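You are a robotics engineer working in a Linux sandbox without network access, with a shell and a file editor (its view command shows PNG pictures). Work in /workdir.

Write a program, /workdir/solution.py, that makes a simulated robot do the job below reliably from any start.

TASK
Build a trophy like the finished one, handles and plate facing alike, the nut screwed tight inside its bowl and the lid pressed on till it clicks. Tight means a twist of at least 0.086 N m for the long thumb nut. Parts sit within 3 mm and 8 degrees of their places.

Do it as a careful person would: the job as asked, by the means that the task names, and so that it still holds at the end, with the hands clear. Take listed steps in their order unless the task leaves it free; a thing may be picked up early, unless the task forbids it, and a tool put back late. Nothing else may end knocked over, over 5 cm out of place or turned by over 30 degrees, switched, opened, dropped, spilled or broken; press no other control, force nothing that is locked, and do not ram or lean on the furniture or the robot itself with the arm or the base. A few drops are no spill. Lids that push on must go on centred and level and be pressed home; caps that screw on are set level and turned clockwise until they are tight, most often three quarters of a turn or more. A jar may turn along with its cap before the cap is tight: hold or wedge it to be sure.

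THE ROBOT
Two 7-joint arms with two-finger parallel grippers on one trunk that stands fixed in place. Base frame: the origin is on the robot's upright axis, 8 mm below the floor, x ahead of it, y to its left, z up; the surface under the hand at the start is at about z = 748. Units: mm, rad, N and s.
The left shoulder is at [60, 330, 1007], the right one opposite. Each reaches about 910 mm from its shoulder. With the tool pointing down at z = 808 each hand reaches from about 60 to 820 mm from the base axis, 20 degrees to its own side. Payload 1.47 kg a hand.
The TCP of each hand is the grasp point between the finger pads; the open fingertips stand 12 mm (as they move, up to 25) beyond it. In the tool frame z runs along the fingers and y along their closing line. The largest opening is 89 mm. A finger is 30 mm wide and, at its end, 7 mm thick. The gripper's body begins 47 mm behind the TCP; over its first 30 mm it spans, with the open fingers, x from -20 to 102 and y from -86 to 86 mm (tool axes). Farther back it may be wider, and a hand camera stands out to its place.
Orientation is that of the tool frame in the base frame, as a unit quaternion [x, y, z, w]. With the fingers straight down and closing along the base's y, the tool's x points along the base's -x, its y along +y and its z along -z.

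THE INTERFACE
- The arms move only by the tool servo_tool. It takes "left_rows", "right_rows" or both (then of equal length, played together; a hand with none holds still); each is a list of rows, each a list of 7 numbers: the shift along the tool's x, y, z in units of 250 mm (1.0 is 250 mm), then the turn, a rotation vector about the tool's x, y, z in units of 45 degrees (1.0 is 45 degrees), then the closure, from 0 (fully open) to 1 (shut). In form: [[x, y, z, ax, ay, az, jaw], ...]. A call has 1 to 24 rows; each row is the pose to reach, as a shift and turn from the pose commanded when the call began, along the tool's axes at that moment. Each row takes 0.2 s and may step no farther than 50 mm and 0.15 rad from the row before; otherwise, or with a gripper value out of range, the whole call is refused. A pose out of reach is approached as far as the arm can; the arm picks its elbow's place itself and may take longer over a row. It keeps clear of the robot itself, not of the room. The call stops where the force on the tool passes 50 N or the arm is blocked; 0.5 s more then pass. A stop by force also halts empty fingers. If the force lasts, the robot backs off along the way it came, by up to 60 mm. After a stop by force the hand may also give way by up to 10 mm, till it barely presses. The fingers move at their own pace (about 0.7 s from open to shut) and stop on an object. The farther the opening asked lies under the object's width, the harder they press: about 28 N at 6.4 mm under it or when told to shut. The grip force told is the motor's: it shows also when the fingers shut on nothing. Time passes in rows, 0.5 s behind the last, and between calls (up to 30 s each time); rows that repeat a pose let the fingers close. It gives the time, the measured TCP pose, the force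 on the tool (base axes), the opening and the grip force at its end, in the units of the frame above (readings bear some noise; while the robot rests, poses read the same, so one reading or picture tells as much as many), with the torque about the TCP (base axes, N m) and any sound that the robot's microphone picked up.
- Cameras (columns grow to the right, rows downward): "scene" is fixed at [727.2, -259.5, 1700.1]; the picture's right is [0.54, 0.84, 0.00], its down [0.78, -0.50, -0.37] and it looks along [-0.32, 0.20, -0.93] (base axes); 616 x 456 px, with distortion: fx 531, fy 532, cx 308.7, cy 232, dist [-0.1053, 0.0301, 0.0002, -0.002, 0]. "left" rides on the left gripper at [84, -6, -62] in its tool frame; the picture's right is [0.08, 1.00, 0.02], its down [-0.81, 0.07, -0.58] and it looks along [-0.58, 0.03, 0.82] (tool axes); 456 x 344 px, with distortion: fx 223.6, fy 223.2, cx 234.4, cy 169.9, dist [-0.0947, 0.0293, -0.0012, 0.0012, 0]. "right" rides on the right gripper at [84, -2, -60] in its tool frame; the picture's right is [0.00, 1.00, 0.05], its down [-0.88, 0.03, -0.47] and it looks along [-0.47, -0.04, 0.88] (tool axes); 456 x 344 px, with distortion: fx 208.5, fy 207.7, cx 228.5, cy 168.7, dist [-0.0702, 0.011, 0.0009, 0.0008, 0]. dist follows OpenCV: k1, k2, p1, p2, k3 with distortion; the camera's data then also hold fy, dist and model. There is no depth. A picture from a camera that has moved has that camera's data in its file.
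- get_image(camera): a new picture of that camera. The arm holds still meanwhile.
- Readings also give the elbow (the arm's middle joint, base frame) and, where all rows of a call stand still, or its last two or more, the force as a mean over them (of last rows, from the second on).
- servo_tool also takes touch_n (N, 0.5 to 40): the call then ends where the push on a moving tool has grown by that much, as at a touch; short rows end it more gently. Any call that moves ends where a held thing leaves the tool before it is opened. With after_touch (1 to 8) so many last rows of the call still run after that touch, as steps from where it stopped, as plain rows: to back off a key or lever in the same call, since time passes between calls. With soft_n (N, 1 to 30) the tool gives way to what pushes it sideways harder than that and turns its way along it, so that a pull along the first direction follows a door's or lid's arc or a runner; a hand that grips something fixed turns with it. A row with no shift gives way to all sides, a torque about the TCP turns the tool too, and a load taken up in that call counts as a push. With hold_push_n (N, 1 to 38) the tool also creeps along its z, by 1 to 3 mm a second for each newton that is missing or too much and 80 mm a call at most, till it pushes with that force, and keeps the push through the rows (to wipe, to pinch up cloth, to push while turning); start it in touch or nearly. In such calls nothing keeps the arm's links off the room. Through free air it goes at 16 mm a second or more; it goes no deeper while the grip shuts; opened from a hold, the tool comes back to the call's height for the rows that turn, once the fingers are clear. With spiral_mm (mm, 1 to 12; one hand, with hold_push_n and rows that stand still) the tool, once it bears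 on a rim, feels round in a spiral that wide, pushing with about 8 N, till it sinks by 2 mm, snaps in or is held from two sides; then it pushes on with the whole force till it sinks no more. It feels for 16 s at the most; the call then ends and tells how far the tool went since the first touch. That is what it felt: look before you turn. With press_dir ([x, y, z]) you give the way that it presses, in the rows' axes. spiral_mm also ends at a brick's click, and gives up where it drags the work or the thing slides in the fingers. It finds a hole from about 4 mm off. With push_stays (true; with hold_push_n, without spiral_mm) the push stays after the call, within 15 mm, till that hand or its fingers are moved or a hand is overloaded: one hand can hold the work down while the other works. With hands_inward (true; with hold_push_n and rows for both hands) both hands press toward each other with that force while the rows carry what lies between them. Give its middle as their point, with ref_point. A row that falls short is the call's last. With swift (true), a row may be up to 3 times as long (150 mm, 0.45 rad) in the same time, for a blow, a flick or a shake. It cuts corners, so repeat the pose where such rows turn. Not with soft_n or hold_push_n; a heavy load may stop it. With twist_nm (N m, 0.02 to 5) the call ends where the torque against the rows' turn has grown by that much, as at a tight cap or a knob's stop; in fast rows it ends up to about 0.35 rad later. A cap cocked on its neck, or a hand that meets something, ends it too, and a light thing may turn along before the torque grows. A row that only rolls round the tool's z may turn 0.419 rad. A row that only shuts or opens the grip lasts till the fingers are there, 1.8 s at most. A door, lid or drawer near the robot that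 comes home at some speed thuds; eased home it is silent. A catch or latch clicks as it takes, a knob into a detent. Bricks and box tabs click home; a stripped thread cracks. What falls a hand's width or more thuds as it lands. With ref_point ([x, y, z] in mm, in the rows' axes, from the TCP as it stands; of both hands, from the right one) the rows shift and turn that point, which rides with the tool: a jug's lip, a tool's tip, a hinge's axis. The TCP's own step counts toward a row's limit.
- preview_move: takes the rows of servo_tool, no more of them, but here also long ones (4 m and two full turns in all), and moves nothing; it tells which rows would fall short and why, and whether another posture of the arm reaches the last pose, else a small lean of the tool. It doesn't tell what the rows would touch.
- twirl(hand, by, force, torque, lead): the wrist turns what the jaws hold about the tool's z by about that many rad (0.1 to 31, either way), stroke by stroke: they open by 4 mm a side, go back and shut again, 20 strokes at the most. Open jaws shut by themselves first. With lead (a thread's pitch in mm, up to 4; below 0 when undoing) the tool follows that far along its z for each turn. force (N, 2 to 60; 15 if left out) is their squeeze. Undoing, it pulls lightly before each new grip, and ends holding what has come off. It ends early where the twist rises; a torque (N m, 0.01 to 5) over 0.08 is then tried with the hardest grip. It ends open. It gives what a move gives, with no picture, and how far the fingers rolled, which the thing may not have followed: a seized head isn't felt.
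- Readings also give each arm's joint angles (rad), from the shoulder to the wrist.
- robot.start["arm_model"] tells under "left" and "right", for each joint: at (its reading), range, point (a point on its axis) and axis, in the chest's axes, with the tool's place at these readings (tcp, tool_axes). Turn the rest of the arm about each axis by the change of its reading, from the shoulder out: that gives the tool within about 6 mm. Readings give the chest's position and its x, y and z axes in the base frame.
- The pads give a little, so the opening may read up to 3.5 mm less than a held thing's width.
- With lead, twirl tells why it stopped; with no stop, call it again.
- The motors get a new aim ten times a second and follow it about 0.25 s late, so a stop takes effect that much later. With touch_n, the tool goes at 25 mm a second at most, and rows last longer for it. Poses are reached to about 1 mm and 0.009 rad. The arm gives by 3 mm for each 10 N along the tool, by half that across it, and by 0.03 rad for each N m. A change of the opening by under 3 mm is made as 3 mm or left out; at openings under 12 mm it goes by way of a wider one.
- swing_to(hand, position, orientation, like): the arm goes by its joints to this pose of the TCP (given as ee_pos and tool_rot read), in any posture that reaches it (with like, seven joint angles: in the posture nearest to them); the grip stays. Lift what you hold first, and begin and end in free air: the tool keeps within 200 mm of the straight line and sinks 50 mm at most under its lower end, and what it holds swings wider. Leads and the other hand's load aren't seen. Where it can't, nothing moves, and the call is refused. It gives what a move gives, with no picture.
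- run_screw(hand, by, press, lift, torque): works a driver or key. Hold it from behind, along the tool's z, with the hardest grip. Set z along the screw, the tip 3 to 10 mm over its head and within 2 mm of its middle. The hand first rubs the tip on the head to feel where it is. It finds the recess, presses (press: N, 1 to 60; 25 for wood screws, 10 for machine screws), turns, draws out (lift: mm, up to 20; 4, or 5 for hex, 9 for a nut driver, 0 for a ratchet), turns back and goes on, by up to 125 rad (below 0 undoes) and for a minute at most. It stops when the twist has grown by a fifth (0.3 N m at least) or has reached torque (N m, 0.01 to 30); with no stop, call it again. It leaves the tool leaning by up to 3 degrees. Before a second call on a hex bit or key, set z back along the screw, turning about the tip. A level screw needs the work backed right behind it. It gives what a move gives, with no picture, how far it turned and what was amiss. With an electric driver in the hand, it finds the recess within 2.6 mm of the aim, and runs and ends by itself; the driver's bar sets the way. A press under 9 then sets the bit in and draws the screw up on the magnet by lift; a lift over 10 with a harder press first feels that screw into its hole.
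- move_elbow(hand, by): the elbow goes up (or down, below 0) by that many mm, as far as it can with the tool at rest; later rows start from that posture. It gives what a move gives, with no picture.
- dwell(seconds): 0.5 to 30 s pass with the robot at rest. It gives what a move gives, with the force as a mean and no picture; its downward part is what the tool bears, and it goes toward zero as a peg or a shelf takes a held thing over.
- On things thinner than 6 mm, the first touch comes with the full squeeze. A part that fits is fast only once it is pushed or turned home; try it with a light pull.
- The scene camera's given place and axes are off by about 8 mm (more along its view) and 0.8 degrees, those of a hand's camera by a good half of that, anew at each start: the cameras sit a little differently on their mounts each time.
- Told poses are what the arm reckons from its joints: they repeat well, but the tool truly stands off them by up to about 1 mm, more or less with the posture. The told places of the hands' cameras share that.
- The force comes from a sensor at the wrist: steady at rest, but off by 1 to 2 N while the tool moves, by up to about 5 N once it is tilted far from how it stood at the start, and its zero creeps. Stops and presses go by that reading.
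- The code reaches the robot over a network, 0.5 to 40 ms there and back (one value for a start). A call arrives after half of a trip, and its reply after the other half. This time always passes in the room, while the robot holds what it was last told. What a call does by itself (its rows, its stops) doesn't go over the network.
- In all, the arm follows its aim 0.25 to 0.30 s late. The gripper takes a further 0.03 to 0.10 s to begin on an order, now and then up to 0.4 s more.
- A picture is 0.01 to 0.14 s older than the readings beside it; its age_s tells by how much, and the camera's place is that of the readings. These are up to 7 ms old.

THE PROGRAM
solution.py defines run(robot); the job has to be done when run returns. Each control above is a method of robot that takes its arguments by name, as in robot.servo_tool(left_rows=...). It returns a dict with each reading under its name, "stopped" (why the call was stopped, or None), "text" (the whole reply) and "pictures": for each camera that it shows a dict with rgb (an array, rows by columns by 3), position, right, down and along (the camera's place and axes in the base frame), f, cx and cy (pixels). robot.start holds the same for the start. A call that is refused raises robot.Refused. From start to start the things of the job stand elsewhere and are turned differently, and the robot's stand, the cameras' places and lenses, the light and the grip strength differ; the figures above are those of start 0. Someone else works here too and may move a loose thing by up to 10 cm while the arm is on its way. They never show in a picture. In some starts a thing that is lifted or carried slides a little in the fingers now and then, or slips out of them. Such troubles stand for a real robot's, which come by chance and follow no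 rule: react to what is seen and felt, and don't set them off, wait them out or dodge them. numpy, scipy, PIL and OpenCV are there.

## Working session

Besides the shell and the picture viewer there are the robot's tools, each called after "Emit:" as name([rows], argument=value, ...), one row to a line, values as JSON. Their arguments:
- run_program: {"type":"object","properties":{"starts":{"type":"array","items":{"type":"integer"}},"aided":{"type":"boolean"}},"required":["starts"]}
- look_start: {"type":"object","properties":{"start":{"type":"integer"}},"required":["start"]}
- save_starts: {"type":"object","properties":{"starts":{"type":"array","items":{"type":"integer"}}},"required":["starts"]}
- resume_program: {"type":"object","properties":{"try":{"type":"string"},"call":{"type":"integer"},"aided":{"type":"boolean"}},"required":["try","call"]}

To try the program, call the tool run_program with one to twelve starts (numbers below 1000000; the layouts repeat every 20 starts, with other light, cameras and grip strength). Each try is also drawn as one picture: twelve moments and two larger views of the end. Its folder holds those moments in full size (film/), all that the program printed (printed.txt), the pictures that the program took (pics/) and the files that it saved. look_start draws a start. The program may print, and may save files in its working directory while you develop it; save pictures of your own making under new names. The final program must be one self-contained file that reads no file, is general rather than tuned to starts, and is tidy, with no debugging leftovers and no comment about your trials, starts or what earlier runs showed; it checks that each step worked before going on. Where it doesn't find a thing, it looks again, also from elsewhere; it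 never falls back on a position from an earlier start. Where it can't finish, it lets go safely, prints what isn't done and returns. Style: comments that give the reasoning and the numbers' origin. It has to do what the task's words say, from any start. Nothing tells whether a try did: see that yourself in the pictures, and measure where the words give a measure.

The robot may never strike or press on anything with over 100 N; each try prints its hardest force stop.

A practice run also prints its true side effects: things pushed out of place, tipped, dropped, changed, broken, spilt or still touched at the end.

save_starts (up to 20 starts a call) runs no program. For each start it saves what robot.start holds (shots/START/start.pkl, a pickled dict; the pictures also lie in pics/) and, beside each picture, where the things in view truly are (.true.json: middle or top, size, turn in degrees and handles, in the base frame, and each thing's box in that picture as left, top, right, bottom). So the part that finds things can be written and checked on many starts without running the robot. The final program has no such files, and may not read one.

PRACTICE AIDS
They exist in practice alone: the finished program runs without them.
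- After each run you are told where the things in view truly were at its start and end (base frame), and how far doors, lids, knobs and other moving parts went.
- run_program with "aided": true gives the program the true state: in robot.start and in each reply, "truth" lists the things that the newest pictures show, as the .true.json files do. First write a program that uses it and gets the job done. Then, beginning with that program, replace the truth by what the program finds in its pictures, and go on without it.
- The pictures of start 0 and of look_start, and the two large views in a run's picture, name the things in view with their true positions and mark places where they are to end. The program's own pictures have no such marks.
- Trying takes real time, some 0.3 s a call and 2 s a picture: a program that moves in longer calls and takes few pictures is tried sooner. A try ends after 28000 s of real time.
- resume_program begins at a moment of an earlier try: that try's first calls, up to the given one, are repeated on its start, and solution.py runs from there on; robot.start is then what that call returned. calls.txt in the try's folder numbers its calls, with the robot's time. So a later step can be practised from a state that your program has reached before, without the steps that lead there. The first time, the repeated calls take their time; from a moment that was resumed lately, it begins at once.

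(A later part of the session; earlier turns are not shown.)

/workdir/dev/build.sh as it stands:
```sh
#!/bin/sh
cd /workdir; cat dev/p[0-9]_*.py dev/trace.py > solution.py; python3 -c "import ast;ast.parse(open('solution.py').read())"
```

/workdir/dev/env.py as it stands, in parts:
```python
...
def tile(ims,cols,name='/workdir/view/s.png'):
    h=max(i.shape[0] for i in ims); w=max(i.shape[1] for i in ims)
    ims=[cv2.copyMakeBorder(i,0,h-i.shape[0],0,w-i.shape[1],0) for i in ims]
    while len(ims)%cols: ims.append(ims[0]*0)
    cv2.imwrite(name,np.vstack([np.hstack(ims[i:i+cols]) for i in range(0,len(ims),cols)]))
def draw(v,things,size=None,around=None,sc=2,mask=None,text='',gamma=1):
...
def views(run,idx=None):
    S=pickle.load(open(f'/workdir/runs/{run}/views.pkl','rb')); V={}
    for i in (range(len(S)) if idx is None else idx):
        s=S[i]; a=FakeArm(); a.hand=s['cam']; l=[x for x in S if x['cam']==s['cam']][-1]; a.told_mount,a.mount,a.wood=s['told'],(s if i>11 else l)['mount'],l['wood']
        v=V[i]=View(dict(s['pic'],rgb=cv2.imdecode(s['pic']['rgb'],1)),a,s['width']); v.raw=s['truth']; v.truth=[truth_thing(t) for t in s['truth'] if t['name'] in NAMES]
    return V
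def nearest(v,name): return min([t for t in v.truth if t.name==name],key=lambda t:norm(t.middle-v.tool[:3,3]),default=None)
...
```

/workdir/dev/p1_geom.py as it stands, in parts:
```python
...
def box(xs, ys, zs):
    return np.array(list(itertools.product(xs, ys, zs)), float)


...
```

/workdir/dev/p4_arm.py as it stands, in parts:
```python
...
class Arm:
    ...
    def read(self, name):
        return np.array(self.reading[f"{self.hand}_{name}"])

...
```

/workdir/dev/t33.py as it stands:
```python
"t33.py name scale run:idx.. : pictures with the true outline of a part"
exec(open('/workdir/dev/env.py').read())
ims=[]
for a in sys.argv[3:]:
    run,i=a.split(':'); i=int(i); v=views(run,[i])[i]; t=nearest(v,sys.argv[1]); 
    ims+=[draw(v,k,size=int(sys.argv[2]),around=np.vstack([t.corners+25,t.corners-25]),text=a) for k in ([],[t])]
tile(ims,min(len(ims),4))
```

Emit:
run_program(starts=[71,78,82,86,87,93], aided=true)

```text
start 71: the program ran to its end; ended at 710 s after 289 calls; force stops 0; side effects: none; picture: runs/022_start71/film.png
truly, at the start (base frame, mm): marble trophy base middle [548.0, -127.0, 817.0], turned -1.0 degrees; trophy plate middle [625.0, -394.0, 762.0], turned -11.0 degrees; trophy plinth middle [624.0, -292.0, 753.0], turned -85.0 degrees; trophy collar middle [562.0, -267.0, 750.0], turned 96.0 degrees; trophy column middle [560.0, -354.0, 767.0], turned 39.0 degrees; trophy collar middle [531.0, 133.0, 750.0], turned -96.0 degrees; trophy stem middle [515.0, 79.0, 758.0], turned 60.0 degrees; trophy bowl middle [616.0, 138.0, 764.0], turned 70.0 degrees; long thumb nut middle [601.0, -500.0, 750.0], turned 112.0 degrees; star lid middle [594.0, 8.0, 777.0], turned -34.0 degrees; blue trophy parts tray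 middle [572.0, 73.0, 749.0], turned -97.0 degrees; red trophy parts tray middle [592.0, -328.0, 751.0], turned -97.0 degrees; finished trophy middle [601.0, 338.0, 851.0], turned -108.0 degrees; paint brush middle [716.0, -364.0, 748.0], turned 89.0 degrees; blunt pencil middle [667.0, -658.0, 746.0], turned 67.0 degrees; blunt pencil middle [732.0, -641.0, 746.0], turned 83.0 degrees
truly, at the end (base frame, mm): marble trophy base middle [548.0, -127.0, 817.0], turned -1.0 degrees; trophy plate middle [621.0, -392.0, 755.0], turned 7.0 degrees; trophy plinth middle [624.0, -292.0, 753.0], turned -85.0 degrees; trophy collar middle [562.0, -267.0, 750.0], turned 96.0 degrees; trophy column middle [560.0, -354.0, 767.0], turned 39.0 degrees; trophy collar middle [531.0, 133.0, 750.0], turned -96.0 degrees; trophy stem middle [515.0, 79.0, 758.0], turned 60.0 degrees; trophy bowl middle [616.0, 138.0, 764.0], turned 70.0 degrees; long thumb nut middle [601.0, -500.0, 750.0], turned 112.0 degrees; star lid middle [594.0, 8.0, 777.0], turned -34.0 degrees
Setback with the plate: dropped
Setback with the plate: the plate can't be gripped where it is
Setback with the plate: the plate can't be gripped where it is
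Setback with the plate: the plate can't be gripped where it is
Setback with the plate: the plate can't be gripped where it is
Setback with the plate: the plate can't be gripped where it is
Setback with the plate: the plate can't be gripped where it is
Setback with the plate: the plate can't be gripped where it is
Not done, still to be fitted: plate, plinth, collar, column, collar, stem, bowl, nut, lid
clock 710 real 1766 pics 114

start 78: the program ran to its end; ended at 752 s after 316 calls; force stops 0; side effects: none; picture: runs/022_start78/film.png
truly, at the start (base frame, mm): marble trophy base middle [696.0, -94.0, 806.0], turned -59.0 degrees; trophy plate middle [502.0, -249.0, 752.0], turned -82.0 degrees; trophy plinth middle [497.0, -341.0, 743.0], turned 11.0 degrees; trophy collar middle [587.0, -351.0, 740.0], turned 92.0 degrees; trophy column middle [574.0, -218.0, 757.0], turned 178.0 degrees; trophy collar middle [656.0, 10.0, 740.0], turned -73.0 degrees; trophy stem middle [671.0, 114.0, 748.0], turned -34.0 degrees; trophy bowl middle [582.0, 62.0, 754.0], turned 114.0 degrees; long thumb nut middle [566.0, -477.0, 740.0], turned 120.0 degrees; star lid middle [585.0, 145.0, 766.0], turned -63.0 degrees; red trophy parts tray middle [538.0, -274.0, 741.0], turned 92.0 degrees; paint brush middle [695.0, -357.0, 737.0], turned 83.0 degrees; blue trophy parts tray middle [622.0, 101.0, 739.0], turned 75.0 degrees; paint brush middle [736.0, -353.0, 737.0], turned 85.0 degrees; wooden door plaque middle [837.0, -329.0, 738.0], turned 123.0 degrees; blunt pencil middle [709.0, -621.0, 735.0], turned 81.0 degrees
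truly, at the end (base frame, mm): marble trophy base middle [683.0, -122.0, 806.0], turned -59.0 degrees; trophy plate middle [560.0, -213.0, 737.0], turned -67.0 degrees; trophy plinth middle [497.0, -339.0, 743.0], turned 12.0 degrees; trophy collar middle [588.0, -349.0, 740.0], turned 93.0 degrees; trophy column middle [662.0, -215.0, 747.0], turned 10.0 degrees; trophy collar middle [656.0, 10.0, 740.0], turned -73.0 degrees; trophy stem middle [671.0, 114.0, 748.0], turned -34.0 degrees; trophy bowl middle [582.0, 62.0, 754.0], turned 114.0 degrees; long thumb nut middle [566.0, -477.0, 740.0], turned 120.0 degrees; star lid middle [585.0, 145.0, 766.0], turned -63.0 degrees
Setback with the plate: dropped
Setback with the plate: the plate isn't where it was
Setback with the plate: the plate can't be gripped where it is
Setback with the plate: the plate wasn't between the jaws
Setback with the plate: the plate can't be gripped where it is
Setback with the plate: the plate can't be gripped where it is
Setback with the plate: the plate can't be gripped where it is
Setback with the plate: the plate can't be gripped where it is
Not done, still to be fitted: plate, plinth, collar, column, collar, stem, bowl, nut, lid
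clock 752 real 1858 pics 119

start 82: the program ran to its end; ended at 731 s after 300 calls; force stops 0; side effects: none; picture: runs/022_start82/film.png
truly, at the start (base frame, mm): marble trophy base middle [471.0, 63.0, 822.0], turned -14.0 degrees; trophy plate middle [550.0, -146.0, 768.0], turned 159.0 degrees; trophy plinth middle [520.0, -60.0, 759.0], turned 112.0 degrees; trophy collar middle [433.0, -104.0, 756.0], turned 148.0 degrees; trophy column middle [478.0, -148.0, 773.0], turned -103.0 degrees; trophy collar middle [328.0, 308.0, 756.0], turned -75.0 degrees; trophy stem middle [343.0, 235.0, 764.0], turned -14.0 degrees; trophy bowl middle [414.0, 288.0, 770.0], turned 147.0 degrees; long thumb nut middle [379.0, 194.0, 760.0], turned 56.0 degrees; star lid middle [539.0, -295.0, 778.0], turned 101.0 degrees; blue trophy parts tray middle [390.0, 258.0, 755.0], turned -81.0 degrees; finished trophy middle [443.0, 509.0, 856.0], turned -93.0 degrees; red trophy parts tray middle [499.0, -127.0, 757.0], turned -74.0 degrees; greeting card middle [651.0, 431.0, 749.0], turned -57.0 degrees; award card middle [712.0, 152.0, 750.0], turned -75.0 degrees; award card middle [712.0, 152.0, 749.0], turned -77.0 degrees
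truly, at the end (base frame, mm): marble trophy base middle [471.0, 64.0, 822.0], turned -14.0 degrees; trophy plate middle [456.0, -23.0, 761.0], turned 107.0 degrees; trophy plinth middle [518.0, -55.0, 759.0], turned 113.0 degrees; trophy collar middle [432.0, -101.0, 756.0], turned 149.0 degrees; trophy column middle [478.0, -145.0, 773.0], turned -102.0 degrees; trophy collar middle [328.0, 308.0, 756.0], turned -75.0 degrees; trophy stem middle [343.0, 235.0, 764.0], turned -14.0 degrees; trophy bowl middle [414.0, 288.0, 770.0], turned 147.0 degrees; long thumb nut middle [379.0, 194.0, 760.0], turned 56.0 degrees; star lid middle [539.0, -295.0, 778.0], turned 101.0 degrees; finished trophy middle [443.0, 509.0, 856.0], turned -93.0 degrees; blue trophy parts tray middle [390.0, 258.0, 755.0], turned -81.0 degrees
truly, parts that move: glue gun stand switch turns from -12 (shut) to 12 (open) degrees: -12 at the start, -12 to -12 on the way, -12 at the end
Setback with the plate: dropped
Setback with the plate: the plate wasn't between the jaws
Setback with the plate: the plate isn't where it was
Setback with the plate: the plate can't be gripped where it is
Setback with the plate: the plate isn't where it was
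Not done, still to be fitted: plate, plinth, collar, column, collar, stem, bowl, nut, lid
clock 731 real 1683 pics 116

start 86: the program ran to its end; ended at 1184 s after 509 calls; force stops 0; side effects: none; picture: runs/022_start86/film.png
truly, at the start (base frame, mm): marble trophy base middle [611.0, -125.0, 812.0], turned -150.0 degrees; trophy plate middle [556.0, 59.0, 757.0], turned 159.0 degrees; trophy plinth middle [599.0, 108.0, 748.0], turned -28.0 degrees; trophy collar middle [514.0, 143.0, 745.0], turned -129.0 degrees; trophy column middle [507.0, 91.0, 762.0], turned 36.0 degrees; trophy collar middle [422.0, -284.0, 745.0], turned 26.0 degrees; trophy stem middle [442.0, -351.0, 753.0], turned -51.0 degrees; trophy bowl middle [514.0, -259.0, 759.0], turned -148.0 degrees; long thumb nut middle [458.0, -393.0, 761.0], turned -168.0 degrees; star lid middle [528.0, -354.0, 772.0], turned 118.0 degrees; red trophy parts tray middle [548.0, 102.0, 746.0], turned -113.0 degrees; blue trophy parts tray middle [478.0, -322.0, 744.0], turned -84.0 degrees; paint brush middle [607.0, -361.0, 743.0], turned 97.0 degrees; paint brush middle [654.0, -373.0, 743.0], turned 82.0 degrees; finished trophy middle [690.0, 268.0, 846.0], turned -149.0 degrees; wooden door plaque middle [766.0, -343.0, 743.0], turned 99.0 degrees
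truly, at the end (base frame, mm): marble trophy base middle [612.0, -125.0, 812.0], turned -150.0 degrees; trophy plate middle [591.0, -89.0, 783.0], turned -150.0 degrees; trophy plinth middle [619.0, -137.0, 774.0], turned 120.0 degrees; trophy collar middle [619.0, -138.0, 835.0], turned -118.0 degrees; trophy column middle [619.0, -138.0, 810.0], turned 16.0 degrees; trophy collar middle [619.0, -138.0, 785.0], turned -69.0 degrees; trophy stem middle [619.0, -138.0, 851.0], turned -52.0 degrees; trophy bowl middle [619.0, -138.0, 881.0], turned -150.0 degrees; long thumb nut middle [619.0, -137.0, 894.0], turned 76.0 degrees; star lid middle [619.0, -138.0, 924.0], turned 30.0 degrees; blue trophy parts tray middle [478.0, -322.0, 744.0], turned -84.0 degrees
Setback with the plate: dropped
Setback with the plinth: the hand met something on its way to the plinth
Setback with the column: dropped
Setback with the stem: dropped
Setback with the bowl: dropped
Setback with the lid: dropped
The trophy is built: the nut is tight and the lid has clicked.
clock 1184 real 1866 pics 128

start 87: the program ran to its end; ended at 727 s after 287 calls; force stops 0; side effects: none; picture: runs/022_start87/film.png
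truly, at the start (base frame, mm): marble trophy base middle [568.0, 40.0, 823.0], turned -172.0 degrees; trophy plate middle [543.0, -117.0, 769.0], turned 172.0 degrees; trophy plinth middle [554.0, -172.0, 760.0], turned 71.0 degrees; trophy collar middle [645.0, -170.0, 757.0], turned 164.0 degrees; trophy column middle [626.0, -114.0, 774.0], turned 177.0 degrees; trophy collar middle [608.0, 207.0, 757.0], turned 176.0 degrees; trophy stem middle [627.0, 270.0, 765.0], turned -150.0 degrees; trophy bowl middle [525.0, 233.0, 771.0], turned 161.0 degrees; long thumb nut middle [556.0, 303.0, 761.0], turned 69.0 degrees; star lid middle [610.0, -301.0, 779.0], turned 24.0 degrees; blue trophy parts tray middle [581.0, 264.0, 756.0], turned 80.0 degrees; red trophy parts tray middle [592.0, -140.0, 758.0], turned 93.0 degrees
truly, at the end (base frame, mm): marble trophy base middle [568.0, 40.0, 823.0], turned -172.0 degrees; trophy plate middle [485.0, -61.0, 759.0], turned -7.0 degrees; trophy plinth middle [554.0, -172.0, 760.0], turned 71.0 degrees; trophy collar middle [645.0, -170.0, 757.0], turned 164.0 degrees; trophy column middle [626.0, -114.0, 774.0], turned 177.0 degrees; trophy collar middle [608.0, 207.0, 757.0], turned 176.0 degrees; trophy stem middle [627.0, 270.0, 765.0], turned -150.0 degrees; trophy bowl middle [525.0, 233.0, 771.0], turned 161.0 degrees; long thumb nut middle [556.0, 303.0, 761.0], turned 69.0 degrees; star lid middle [610.0, -301.0, 779.0], turned 24.0 degrees
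truly, parts that move: sharpener crank turns from 0 (shut) to 360 (open) degrees: -0 at the start, -0 to -0 on the way, -0 at the end; shavings drawer slides from 0 (shut) to 60 (open) mm: 0 at the start, 0 to 0 on the way, 0 at the end
Setback with the plate: dropped
Setback with the plate: the plate can't be gripped where it is
Setback with the plate: the plate can't be gripped where it is
Setback with the plate: the plate can't be gripped where it is
Setback with the plate: the plate can't be gripped where it is
Setback with the plate: the plate can't be gripped where it is
Setback with the plate: the plate can't be gripped where it is
Setback with the plate: the plate can't be gripped where it is
Not done, still to be fitted: plate, plinth, collar, column, collar, stem, bowl, nut, lid
clock 727 real 1829 pics 114

start 93: the program ran to its end; ended at 782 s after 338 calls; force stops 0; side effects: none; picture: runs/022_start93/film.png
truly, at the start (base frame, mm): marble trophy base middle [609.0, -8.0, 812.0], turned 75.0 degrees; trophy plate middle [497.0, -158.0, 757.0], turned 77.0 degrees; trophy plinth middle [514.0, -286.0, 748.0], turned -29.0 degrees; trophy collar middle [595.0, -245.0, 745.0], turned -144.0 degrees; trophy column middle [586.0, -184.0, 762.0], turned 142.0 degrees; trophy collar middle [508.0, 141.0, 745.0], turned -164.0 degrees; trophy stem middle [549.0, 224.0, 753.0], turned 166.0 degrees; trophy bowl middle [442.0, 180.0, 759.0], turned 167.0 degrees; long thumb nut middle [610.0, -334.0, 745.0], turned 29.0 degrees; star lid middle [482.0, 260.0, 772.0], turned 91.0 degrees; blue trophy parts tray middle [509.0, 216.0, 744.0], turned 76.0 degrees; finished trophy middle [557.0, 394.0, 846.0], turned -104.0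 degrees; red trophy parts tray middle [544.0, -218.0, 746.0], turned 99.0 degrees; greeting card middle [733.0, 278.0, 738.0], turned -100.0 degrees; paint brush middle [710.0, -273.0, 743.0], turned 102.0 degrees
truly, at the end (base frame, mm): marble trophy base middle [609.0, -8.0, 812.0], turned 75.0 degrees; trophy plate middle [460.0, -50.0, 739.0], turned 150.0 degrees; trophy plinth middle [513.0, -286.0, 748.0], turned -29.0 degrees; trophy collar middle [594.0, -245.0, 745.0], turned -144.0 degrees; trophy column middle [585.0, -184.0, 762.0], turned 142.0 degrees; trophy collar middle [508.0, 141.0, 745.0], turned -164.0 degrees; trophy stem middle [549.0, 224.0, 753.0], turned 166.0 degrees; trophy bowl middle [442.0, 180.0, 759.0], turned 167.0 degrees; long thumb nut middle [610.0, -334.0, 745.0], turned 29.0 degrees; star lid middle [482.0, 260.0, 772.0], turned 91.0 degrees; finished trophy middle [557.0, 394.0, 846.0], turned -104.0 degrees
Setback with the plate: stopped in row 1 (left hand): the held thing left the tool; the commanded pose is now the measured one
Setback with the plate: the plate wasn't between the jaws
Setback with the plate: the plate wasn't between the jaws
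Setback with the plate: the plate wasn't between the jaws
Setback with the plate: the plate wasn't between the jaws
Setback with the plate: the plate wasn't between the jaws
Setback with the plate: the plate wasn't between the jaws
Not done, still to be fitted: plate, plinth, collar, column, collar, stem, bowl, nut, lid
clock 782 real 1776 pics 116
```

```bash
cd /workdir && export OMP_NUM_THREADS=1 OPENBLAS_NUM_THREADS=1; sh dev/build.sh; for r in 71 78 82 87 93; do echo == $r; grep -vE '^    \.' runs/022_start$r/trace.txt | grep -E 'stock plate|DROP|SETB|inspect|MOVE|RELAY|gripped' | sed -E 's/ \[ *-?[0-9.]+ +-?[0-9.]+ +[0-9]{3}\.[0-9 ]\]//g; s/ +/ /g; s/\[ /[/g' | cut -c1-140 | sed -n '5,17p'; done; python3 dev/t33.py plate 400 022_start71:30 022_start78:60 022_start82:30 022_start87:30 022_start93:28
```

```text
== 71
103 #15 DROP plate 1 17 80.99
105 #15 SETBACK dropped
147 #27 stock plate <plate 0.76 y7 t61 E[0.8 -0.8 -0.3] t61 dy0> <plate 0.76 y7 t61 E[0.8 -0.8 -0.3] t61 dy0>
188 #29 inspect [4.5 1.9] <plate 0.76 y6 t61 E[0. 0.5 -0.3] t61 dy-1>
188 #29 SETBACK the plate can't be gripped where it is
231 #41 stock plate <plate 0.73 y7 t61 E[1.2 -0.4 -0.3] t61 dy0> <plate 0.73 y7 t61 E[1.2 -0.4 -0.3] t61 dy0>
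272 #43 inspect [4.5 1.9] <plate 0.73 y6 t61 E[0.5 0.5 -0.3] t61 dy-1>
272 #43 SETBACK the plate can't be gripped where it is
319 #55 stock plate <plate 0.76 y7 t61 E[1. -0.8 -0.3] t61 dy0> <plate 0.76 y7 t61 E[1. -0.8 -0.3] t61 dy0>
360 #57 inspect [4.5 1.9] <plate 0.76 y7 t61 E[0.9 0.3 -0.3] t61 dy-0>
360 #57 SETBACK the plate can't be gripped where it is
406 #69 stock plate <plate 0.78 y7 t61 E[0.6 -0.9 -0.3] t61 dy0> <plate 0.78 y7 t61 E[0.6 -0.9 -0.3] t61 dy0>
447 #71 inspect [4.5 2. ] <plate 0.78 y7 t61 E[0.5 -0.3 -0.3] t61 dy-0>
== 78
118 #18 gripped 2.40 24.6
123 #18 DROP plate 6 17 80.99
125 #18 SETBACK dropped
166 #30 stock plate <plate 0.45 y75 t90 E[31.1 12.6 -57.6] t1 dy148> <plate 0.32 y20 t90 E[30.9 20.2 -57.6] t1 dy93>
210 #32 SETBACK the plate isn't where it was
249 #44 stock plate <plate 0.84 y83 t90 E[-0.2 0.6 -0.6] t90 dy154> <plate 0.84 y84 t90 E[-0.2 0.6 -0.6] t90 dy155>
291 #46 inspect [4.5 9.7] <plate 0.84 y-121 t90 E[-0.4 -0.3 -0.6] t90 dy-50>
291 #46 SETBACK the plate can't be gripped where it is
336 #58 stock plate <plate 0.81 y-203 t90 E[-0.4 0. -0.6] t90 dy-132> <plate 0.81 y-203 t90 E[-0.4 0. -0.6] t90 dy-132>
380 #60 inspect [4.5 5. ] <plate 0.81 y10 t90 E[0.7 -0.3 -0.6] t90 dy81>
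380 #60 RELAY right
397 #62 gripped 0.00 22.0
399 #62 SETBACK the plate wasn't between the jaws
== 82
110 #15 DROP plate 22 33 106.00
113 #15 SETBACK dropped
153 #27 stock plate <plate 0.38 y-87 t90 E[5.2 15.9 -11.5] t94 dy155> <plate 0.35 y26 t61 E[-48.8 -6.7 -3.9] t94 dy-92>
233 #41 stock plate <plate 0.53 y1 t81 E[0.2 0.2 0.5] t94 dy-117> <plate 0.43 y-10 t80 E[26.3 18.3 -3.6] t94 dy-128>
276 #43 inspect [4.5 1.2] <plate 0.53 y2 t81 E[-0.2 0.5 0.5] t94 dy-116>
276 #43 RELAY [370. 80. 748.] left
297 #45 gripped 27.50 22.8
299 #45 SETBACK the plate wasn't between the jaws
344 #57 stock plate <plate 0.44 y19 t61 E[-47.5 -4.3 -3.9] t90 dy-88> <plate 0.42 y12 t61 E[10.3 16.1 -3.9] t90 dy-95>
386 #59 SETBACK the plate isn't where it was
427 #71 stock plate <plate 0.39 y-76 t90 E[8.8 16.2 -11.5] t90 dy177> <plate 0.37 y24 t61 E[-46.9 -4.7 -3.9] t90 dy-83>
510 #85 stock plate <plate 0.54 y26 t87 E[-0.5 0.3 -0.3] t90 dy-81> <plate 0.49 y14 t61 E[41. 22.8 -3.9] t90 dy-93>
553 #87 inspect [4.5 1.3] <plate 0.54 y26 t93 E[-1.2 0.9 -0.3] t90 dy-81>
== 87
108 #15 DROP plate 6 27 180.99
110 #15 SETBACK dropped
153 #27 stock plate <plate 0.49 y-266 t93 E[0.1 -0.2 0.1] t93 dy101> <plate 0.47 y-24 t90 E[1. 0.6 -8.3] t93 dy-17>
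196 #29 inspect [4.5 0.7] <plate 0.49 y-265 t87 E[0.4 0.2 0.1] t93 dy102>
196 #29 SETBACK the plate can't be gripped where it is
239 #41 stock plate <plate 0.69 y86 t89 E[0.8 0. 1.6] t93 dy93> <plate 0.57 y-107 t90 E[1. -1.4 -8.3] t93 dy-100>
283 #43 inspect [4.5 0.7] <plate 0.69 y87 t89 E[-0.7 -0.1 1.6] t93 dy94>
283 #43 SETBACK the plate can't be gripped where it is
329 #55 stock plate <plate 0.61 y71 t93 E[0.9 0.1 -0. ] t93 dy78> <plate 0.56 y-267 t87 E[0.4 -0.2 1. ] t93 dy100>
372 #57 inspect [4.5 1.4] <plate 0.61 y70 t93 E[0.5 0.4 -0. ] t93 dy77>
372 #57 SETBACK the plate can't be gripped where it is
418 #69 stock plate <plate 0.64 y-269 t88 E[0.6 -0. 0.5] t93 dy98> <plate 0.50 y76 t92 E[1.1 0.4 -0.8] t93 dy83>
461 #71 inspect [4.5 0.7] <plate 0.64 y-269 t88 E[0.3 0.3 0.5] t93 dy98>
== 93
104 #15 SETBACK stopped in row 1 (left hand): the held thing left the tool; the commanded pose is now the measured one
144 #27 stock plate <plate 0.83 y-50 t90 E[-0.1 0.6 -1.3] t90 dy-156> <plate 0.83 y-50 t90 E[-0.1 0.6 -1.3] t90 dy-156>
186 #29 inspect [4.5 1.3] <plate 0.83 y-157 t90 E[-0.2 0.3 -1.3] t90 dy97>
186 #29 RELAY left
202 #31 gripped 0.00 22.0
205 #31 SETBACK the plate wasn't between the jaws
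245 #43 stock plate <plate 0.82 y15 t90 E[0.2 -0.3 -1.3] t90 dy-91> <plate 0.82 y15 t90 E[0.2 -0.3 -1.3] t90 dy-91>
287 #45 inspect [4.5 1. ] <plate 0.82 y-5 t90 E[0.2 -0.3 -1.3] t90 dy-111>
287 #45 RELAY left
306 #47 gripped 0.00 21.9
308 #47 SETBACK the plate wasn't between the jaws
351 #59 stock plate <plate 0.83 y18 t90 E[0. 0.3 -1.3] t90 dy-88> <plate 0.83 y18 t90 E[0. 0.3 -1.3] t90 dy-88>
394 #61 inspect [4.5 0.9] <plate 0.83 y11 t90 E[0.4 0. -1.3] t90 dy-95>
```

```bash
cd /workdir && export OMP_NUM_THREADS=1 OPENBLAS_NUM_THREADS=1; awk '/^186 #29 RELAY/,/^205/' runs/022_start93/trace.txt | sed -E 's/ q\[[^]]*\]//; s/ +/ /g' | cut -c1-200; awk '/^380 #60 RELAY/,/^399/' runs/022_start78/trace.txt | sed -E 's/ q\[[^]]*\]//; s/ +/ /g' | cut -c1-200 | tail -7; grep SURVEY runs/022_start93/trace.txt | head -1 | cut -c1-30; cat > dev/t37.py <<'EOF'
"t37.py name size margin run:idx.. : crops round a part's true centre"
exec(open('/workdir/dev/env.py').read())
ims=[]
for a in sys.argv[4:]:
    run,i=a.split(':'); i=int(i); v=views(run,[i])[i]; t=nearest(v,sys.argv[1]); m=float(sys.argv[3])
    ims.append(draw(v,[],size=int(sys.argv[2]),around=t.middle+box((-m,m),(-m,m),(0,)),text=a))
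tile(ims,min(len(ims),3))
EOF
python3 dev/t37.py plate 480 55 022_start71:28 022_start78:60 022_start78:62 022_start82:43 022_start87:29 022_start93:31
```

```text
186 #29 RELAY [452.1 -63.9 737.7] left
 . 189.6 r [ 540.1 -170.7 1049.6] e[-0.5 0. -0.4] r3 F[ 0.2 -0.2 -0.7] w88.8 
 . 191.3 r [ 299.3 -519.9 1100.1] e[-0.7 0.1 0.1] r4 F[ 0. -0.2 0.2] w88.8 
 . 193.7 l [ 509.9 -130.3 1050.1] e[-0.7 -0.8 0.1] r2 F[0. 0.2 0. ] w88.8 
 . 195.7 l [ 542.7 -161.7 832. ] e[ 0.6 -0.1 0.6] r3 F[-0.3 0. 0.5] w88.8 
196 #30 confirm <plate 0.85 [ 523.9 -166.7 741.7] y-194 t90 E[-0.1 0.3 -1.3] t90 dy60> 0.88
 . 197.1 l [ 542.4 -161.4 831.1] e[ 0.2 0.1 -0.3] r3 F[-0.2 0.3 0. ] w67.5 
 . 201.2 l [ 542.2 -161.7 762.4] e[ 0. -0.2 1. ] r2 F[-0.2 -0.1 1.7] w67.5 ['touch_n'] 
201 #31 confirm <plate 0.73 [ 523.5 -166.7 741.7] y-143 t90 E[-0.5 0.3 -1.3] t90 dy111> 0.82
 . 202.4 l [ 544.3 -160.4 767.5] e[2.1 1.1 6.1] r3 F[-2.3 5.1 10.3] w0.0 
202 #31 gripped 0.00 22.0
 . 204.6 l [ 543.9 -160.2 767.5] e[1.7 1.3 6.1] r3 F[-0.4 0.1 0. ] w68.0 
205 #31 SETBACK the plate wasn't between the jaws
 . 394.8 r [ 582.2 -214.4 757. ] e[ 0.1 -0. 0.8] r5 F[-0.2 0.7 0.2] w68.0 ['touch_n'] ['stopped in row 18 (right hand): the force on the tool changed by as much as was asked; the commanded pose now ']
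 . 395.6 r [ 582.2 -214.4 757. ] e[ 0.1 -0. 0.8] r6 F[-0.5 0.2 1.9] w68.0 ['touch_n'] 
396 #62 confirm <plate 0.38 [ 563.9 -221. 736.4] y38 t90 E[-0.1 0. -0.6] t90 dy109> 0.41
 . 397.0 r [ 584. -210.8 762. ] e[1.9 3.6 5.8] r9 F[-2.3 3.9 10.1] w0.0 
397 #62 gripped 0.00 22.0
 . 398.8 r [ 584.2 -211.3 762.2] e[2.1 3.1 6. ] r8 F[-0.6 -0.2 -0.2] w67.5 
399 #62 SETBACK the plate wasn't between the jaws
41 #11 SURVEY 736.17 <tray 0.7
```

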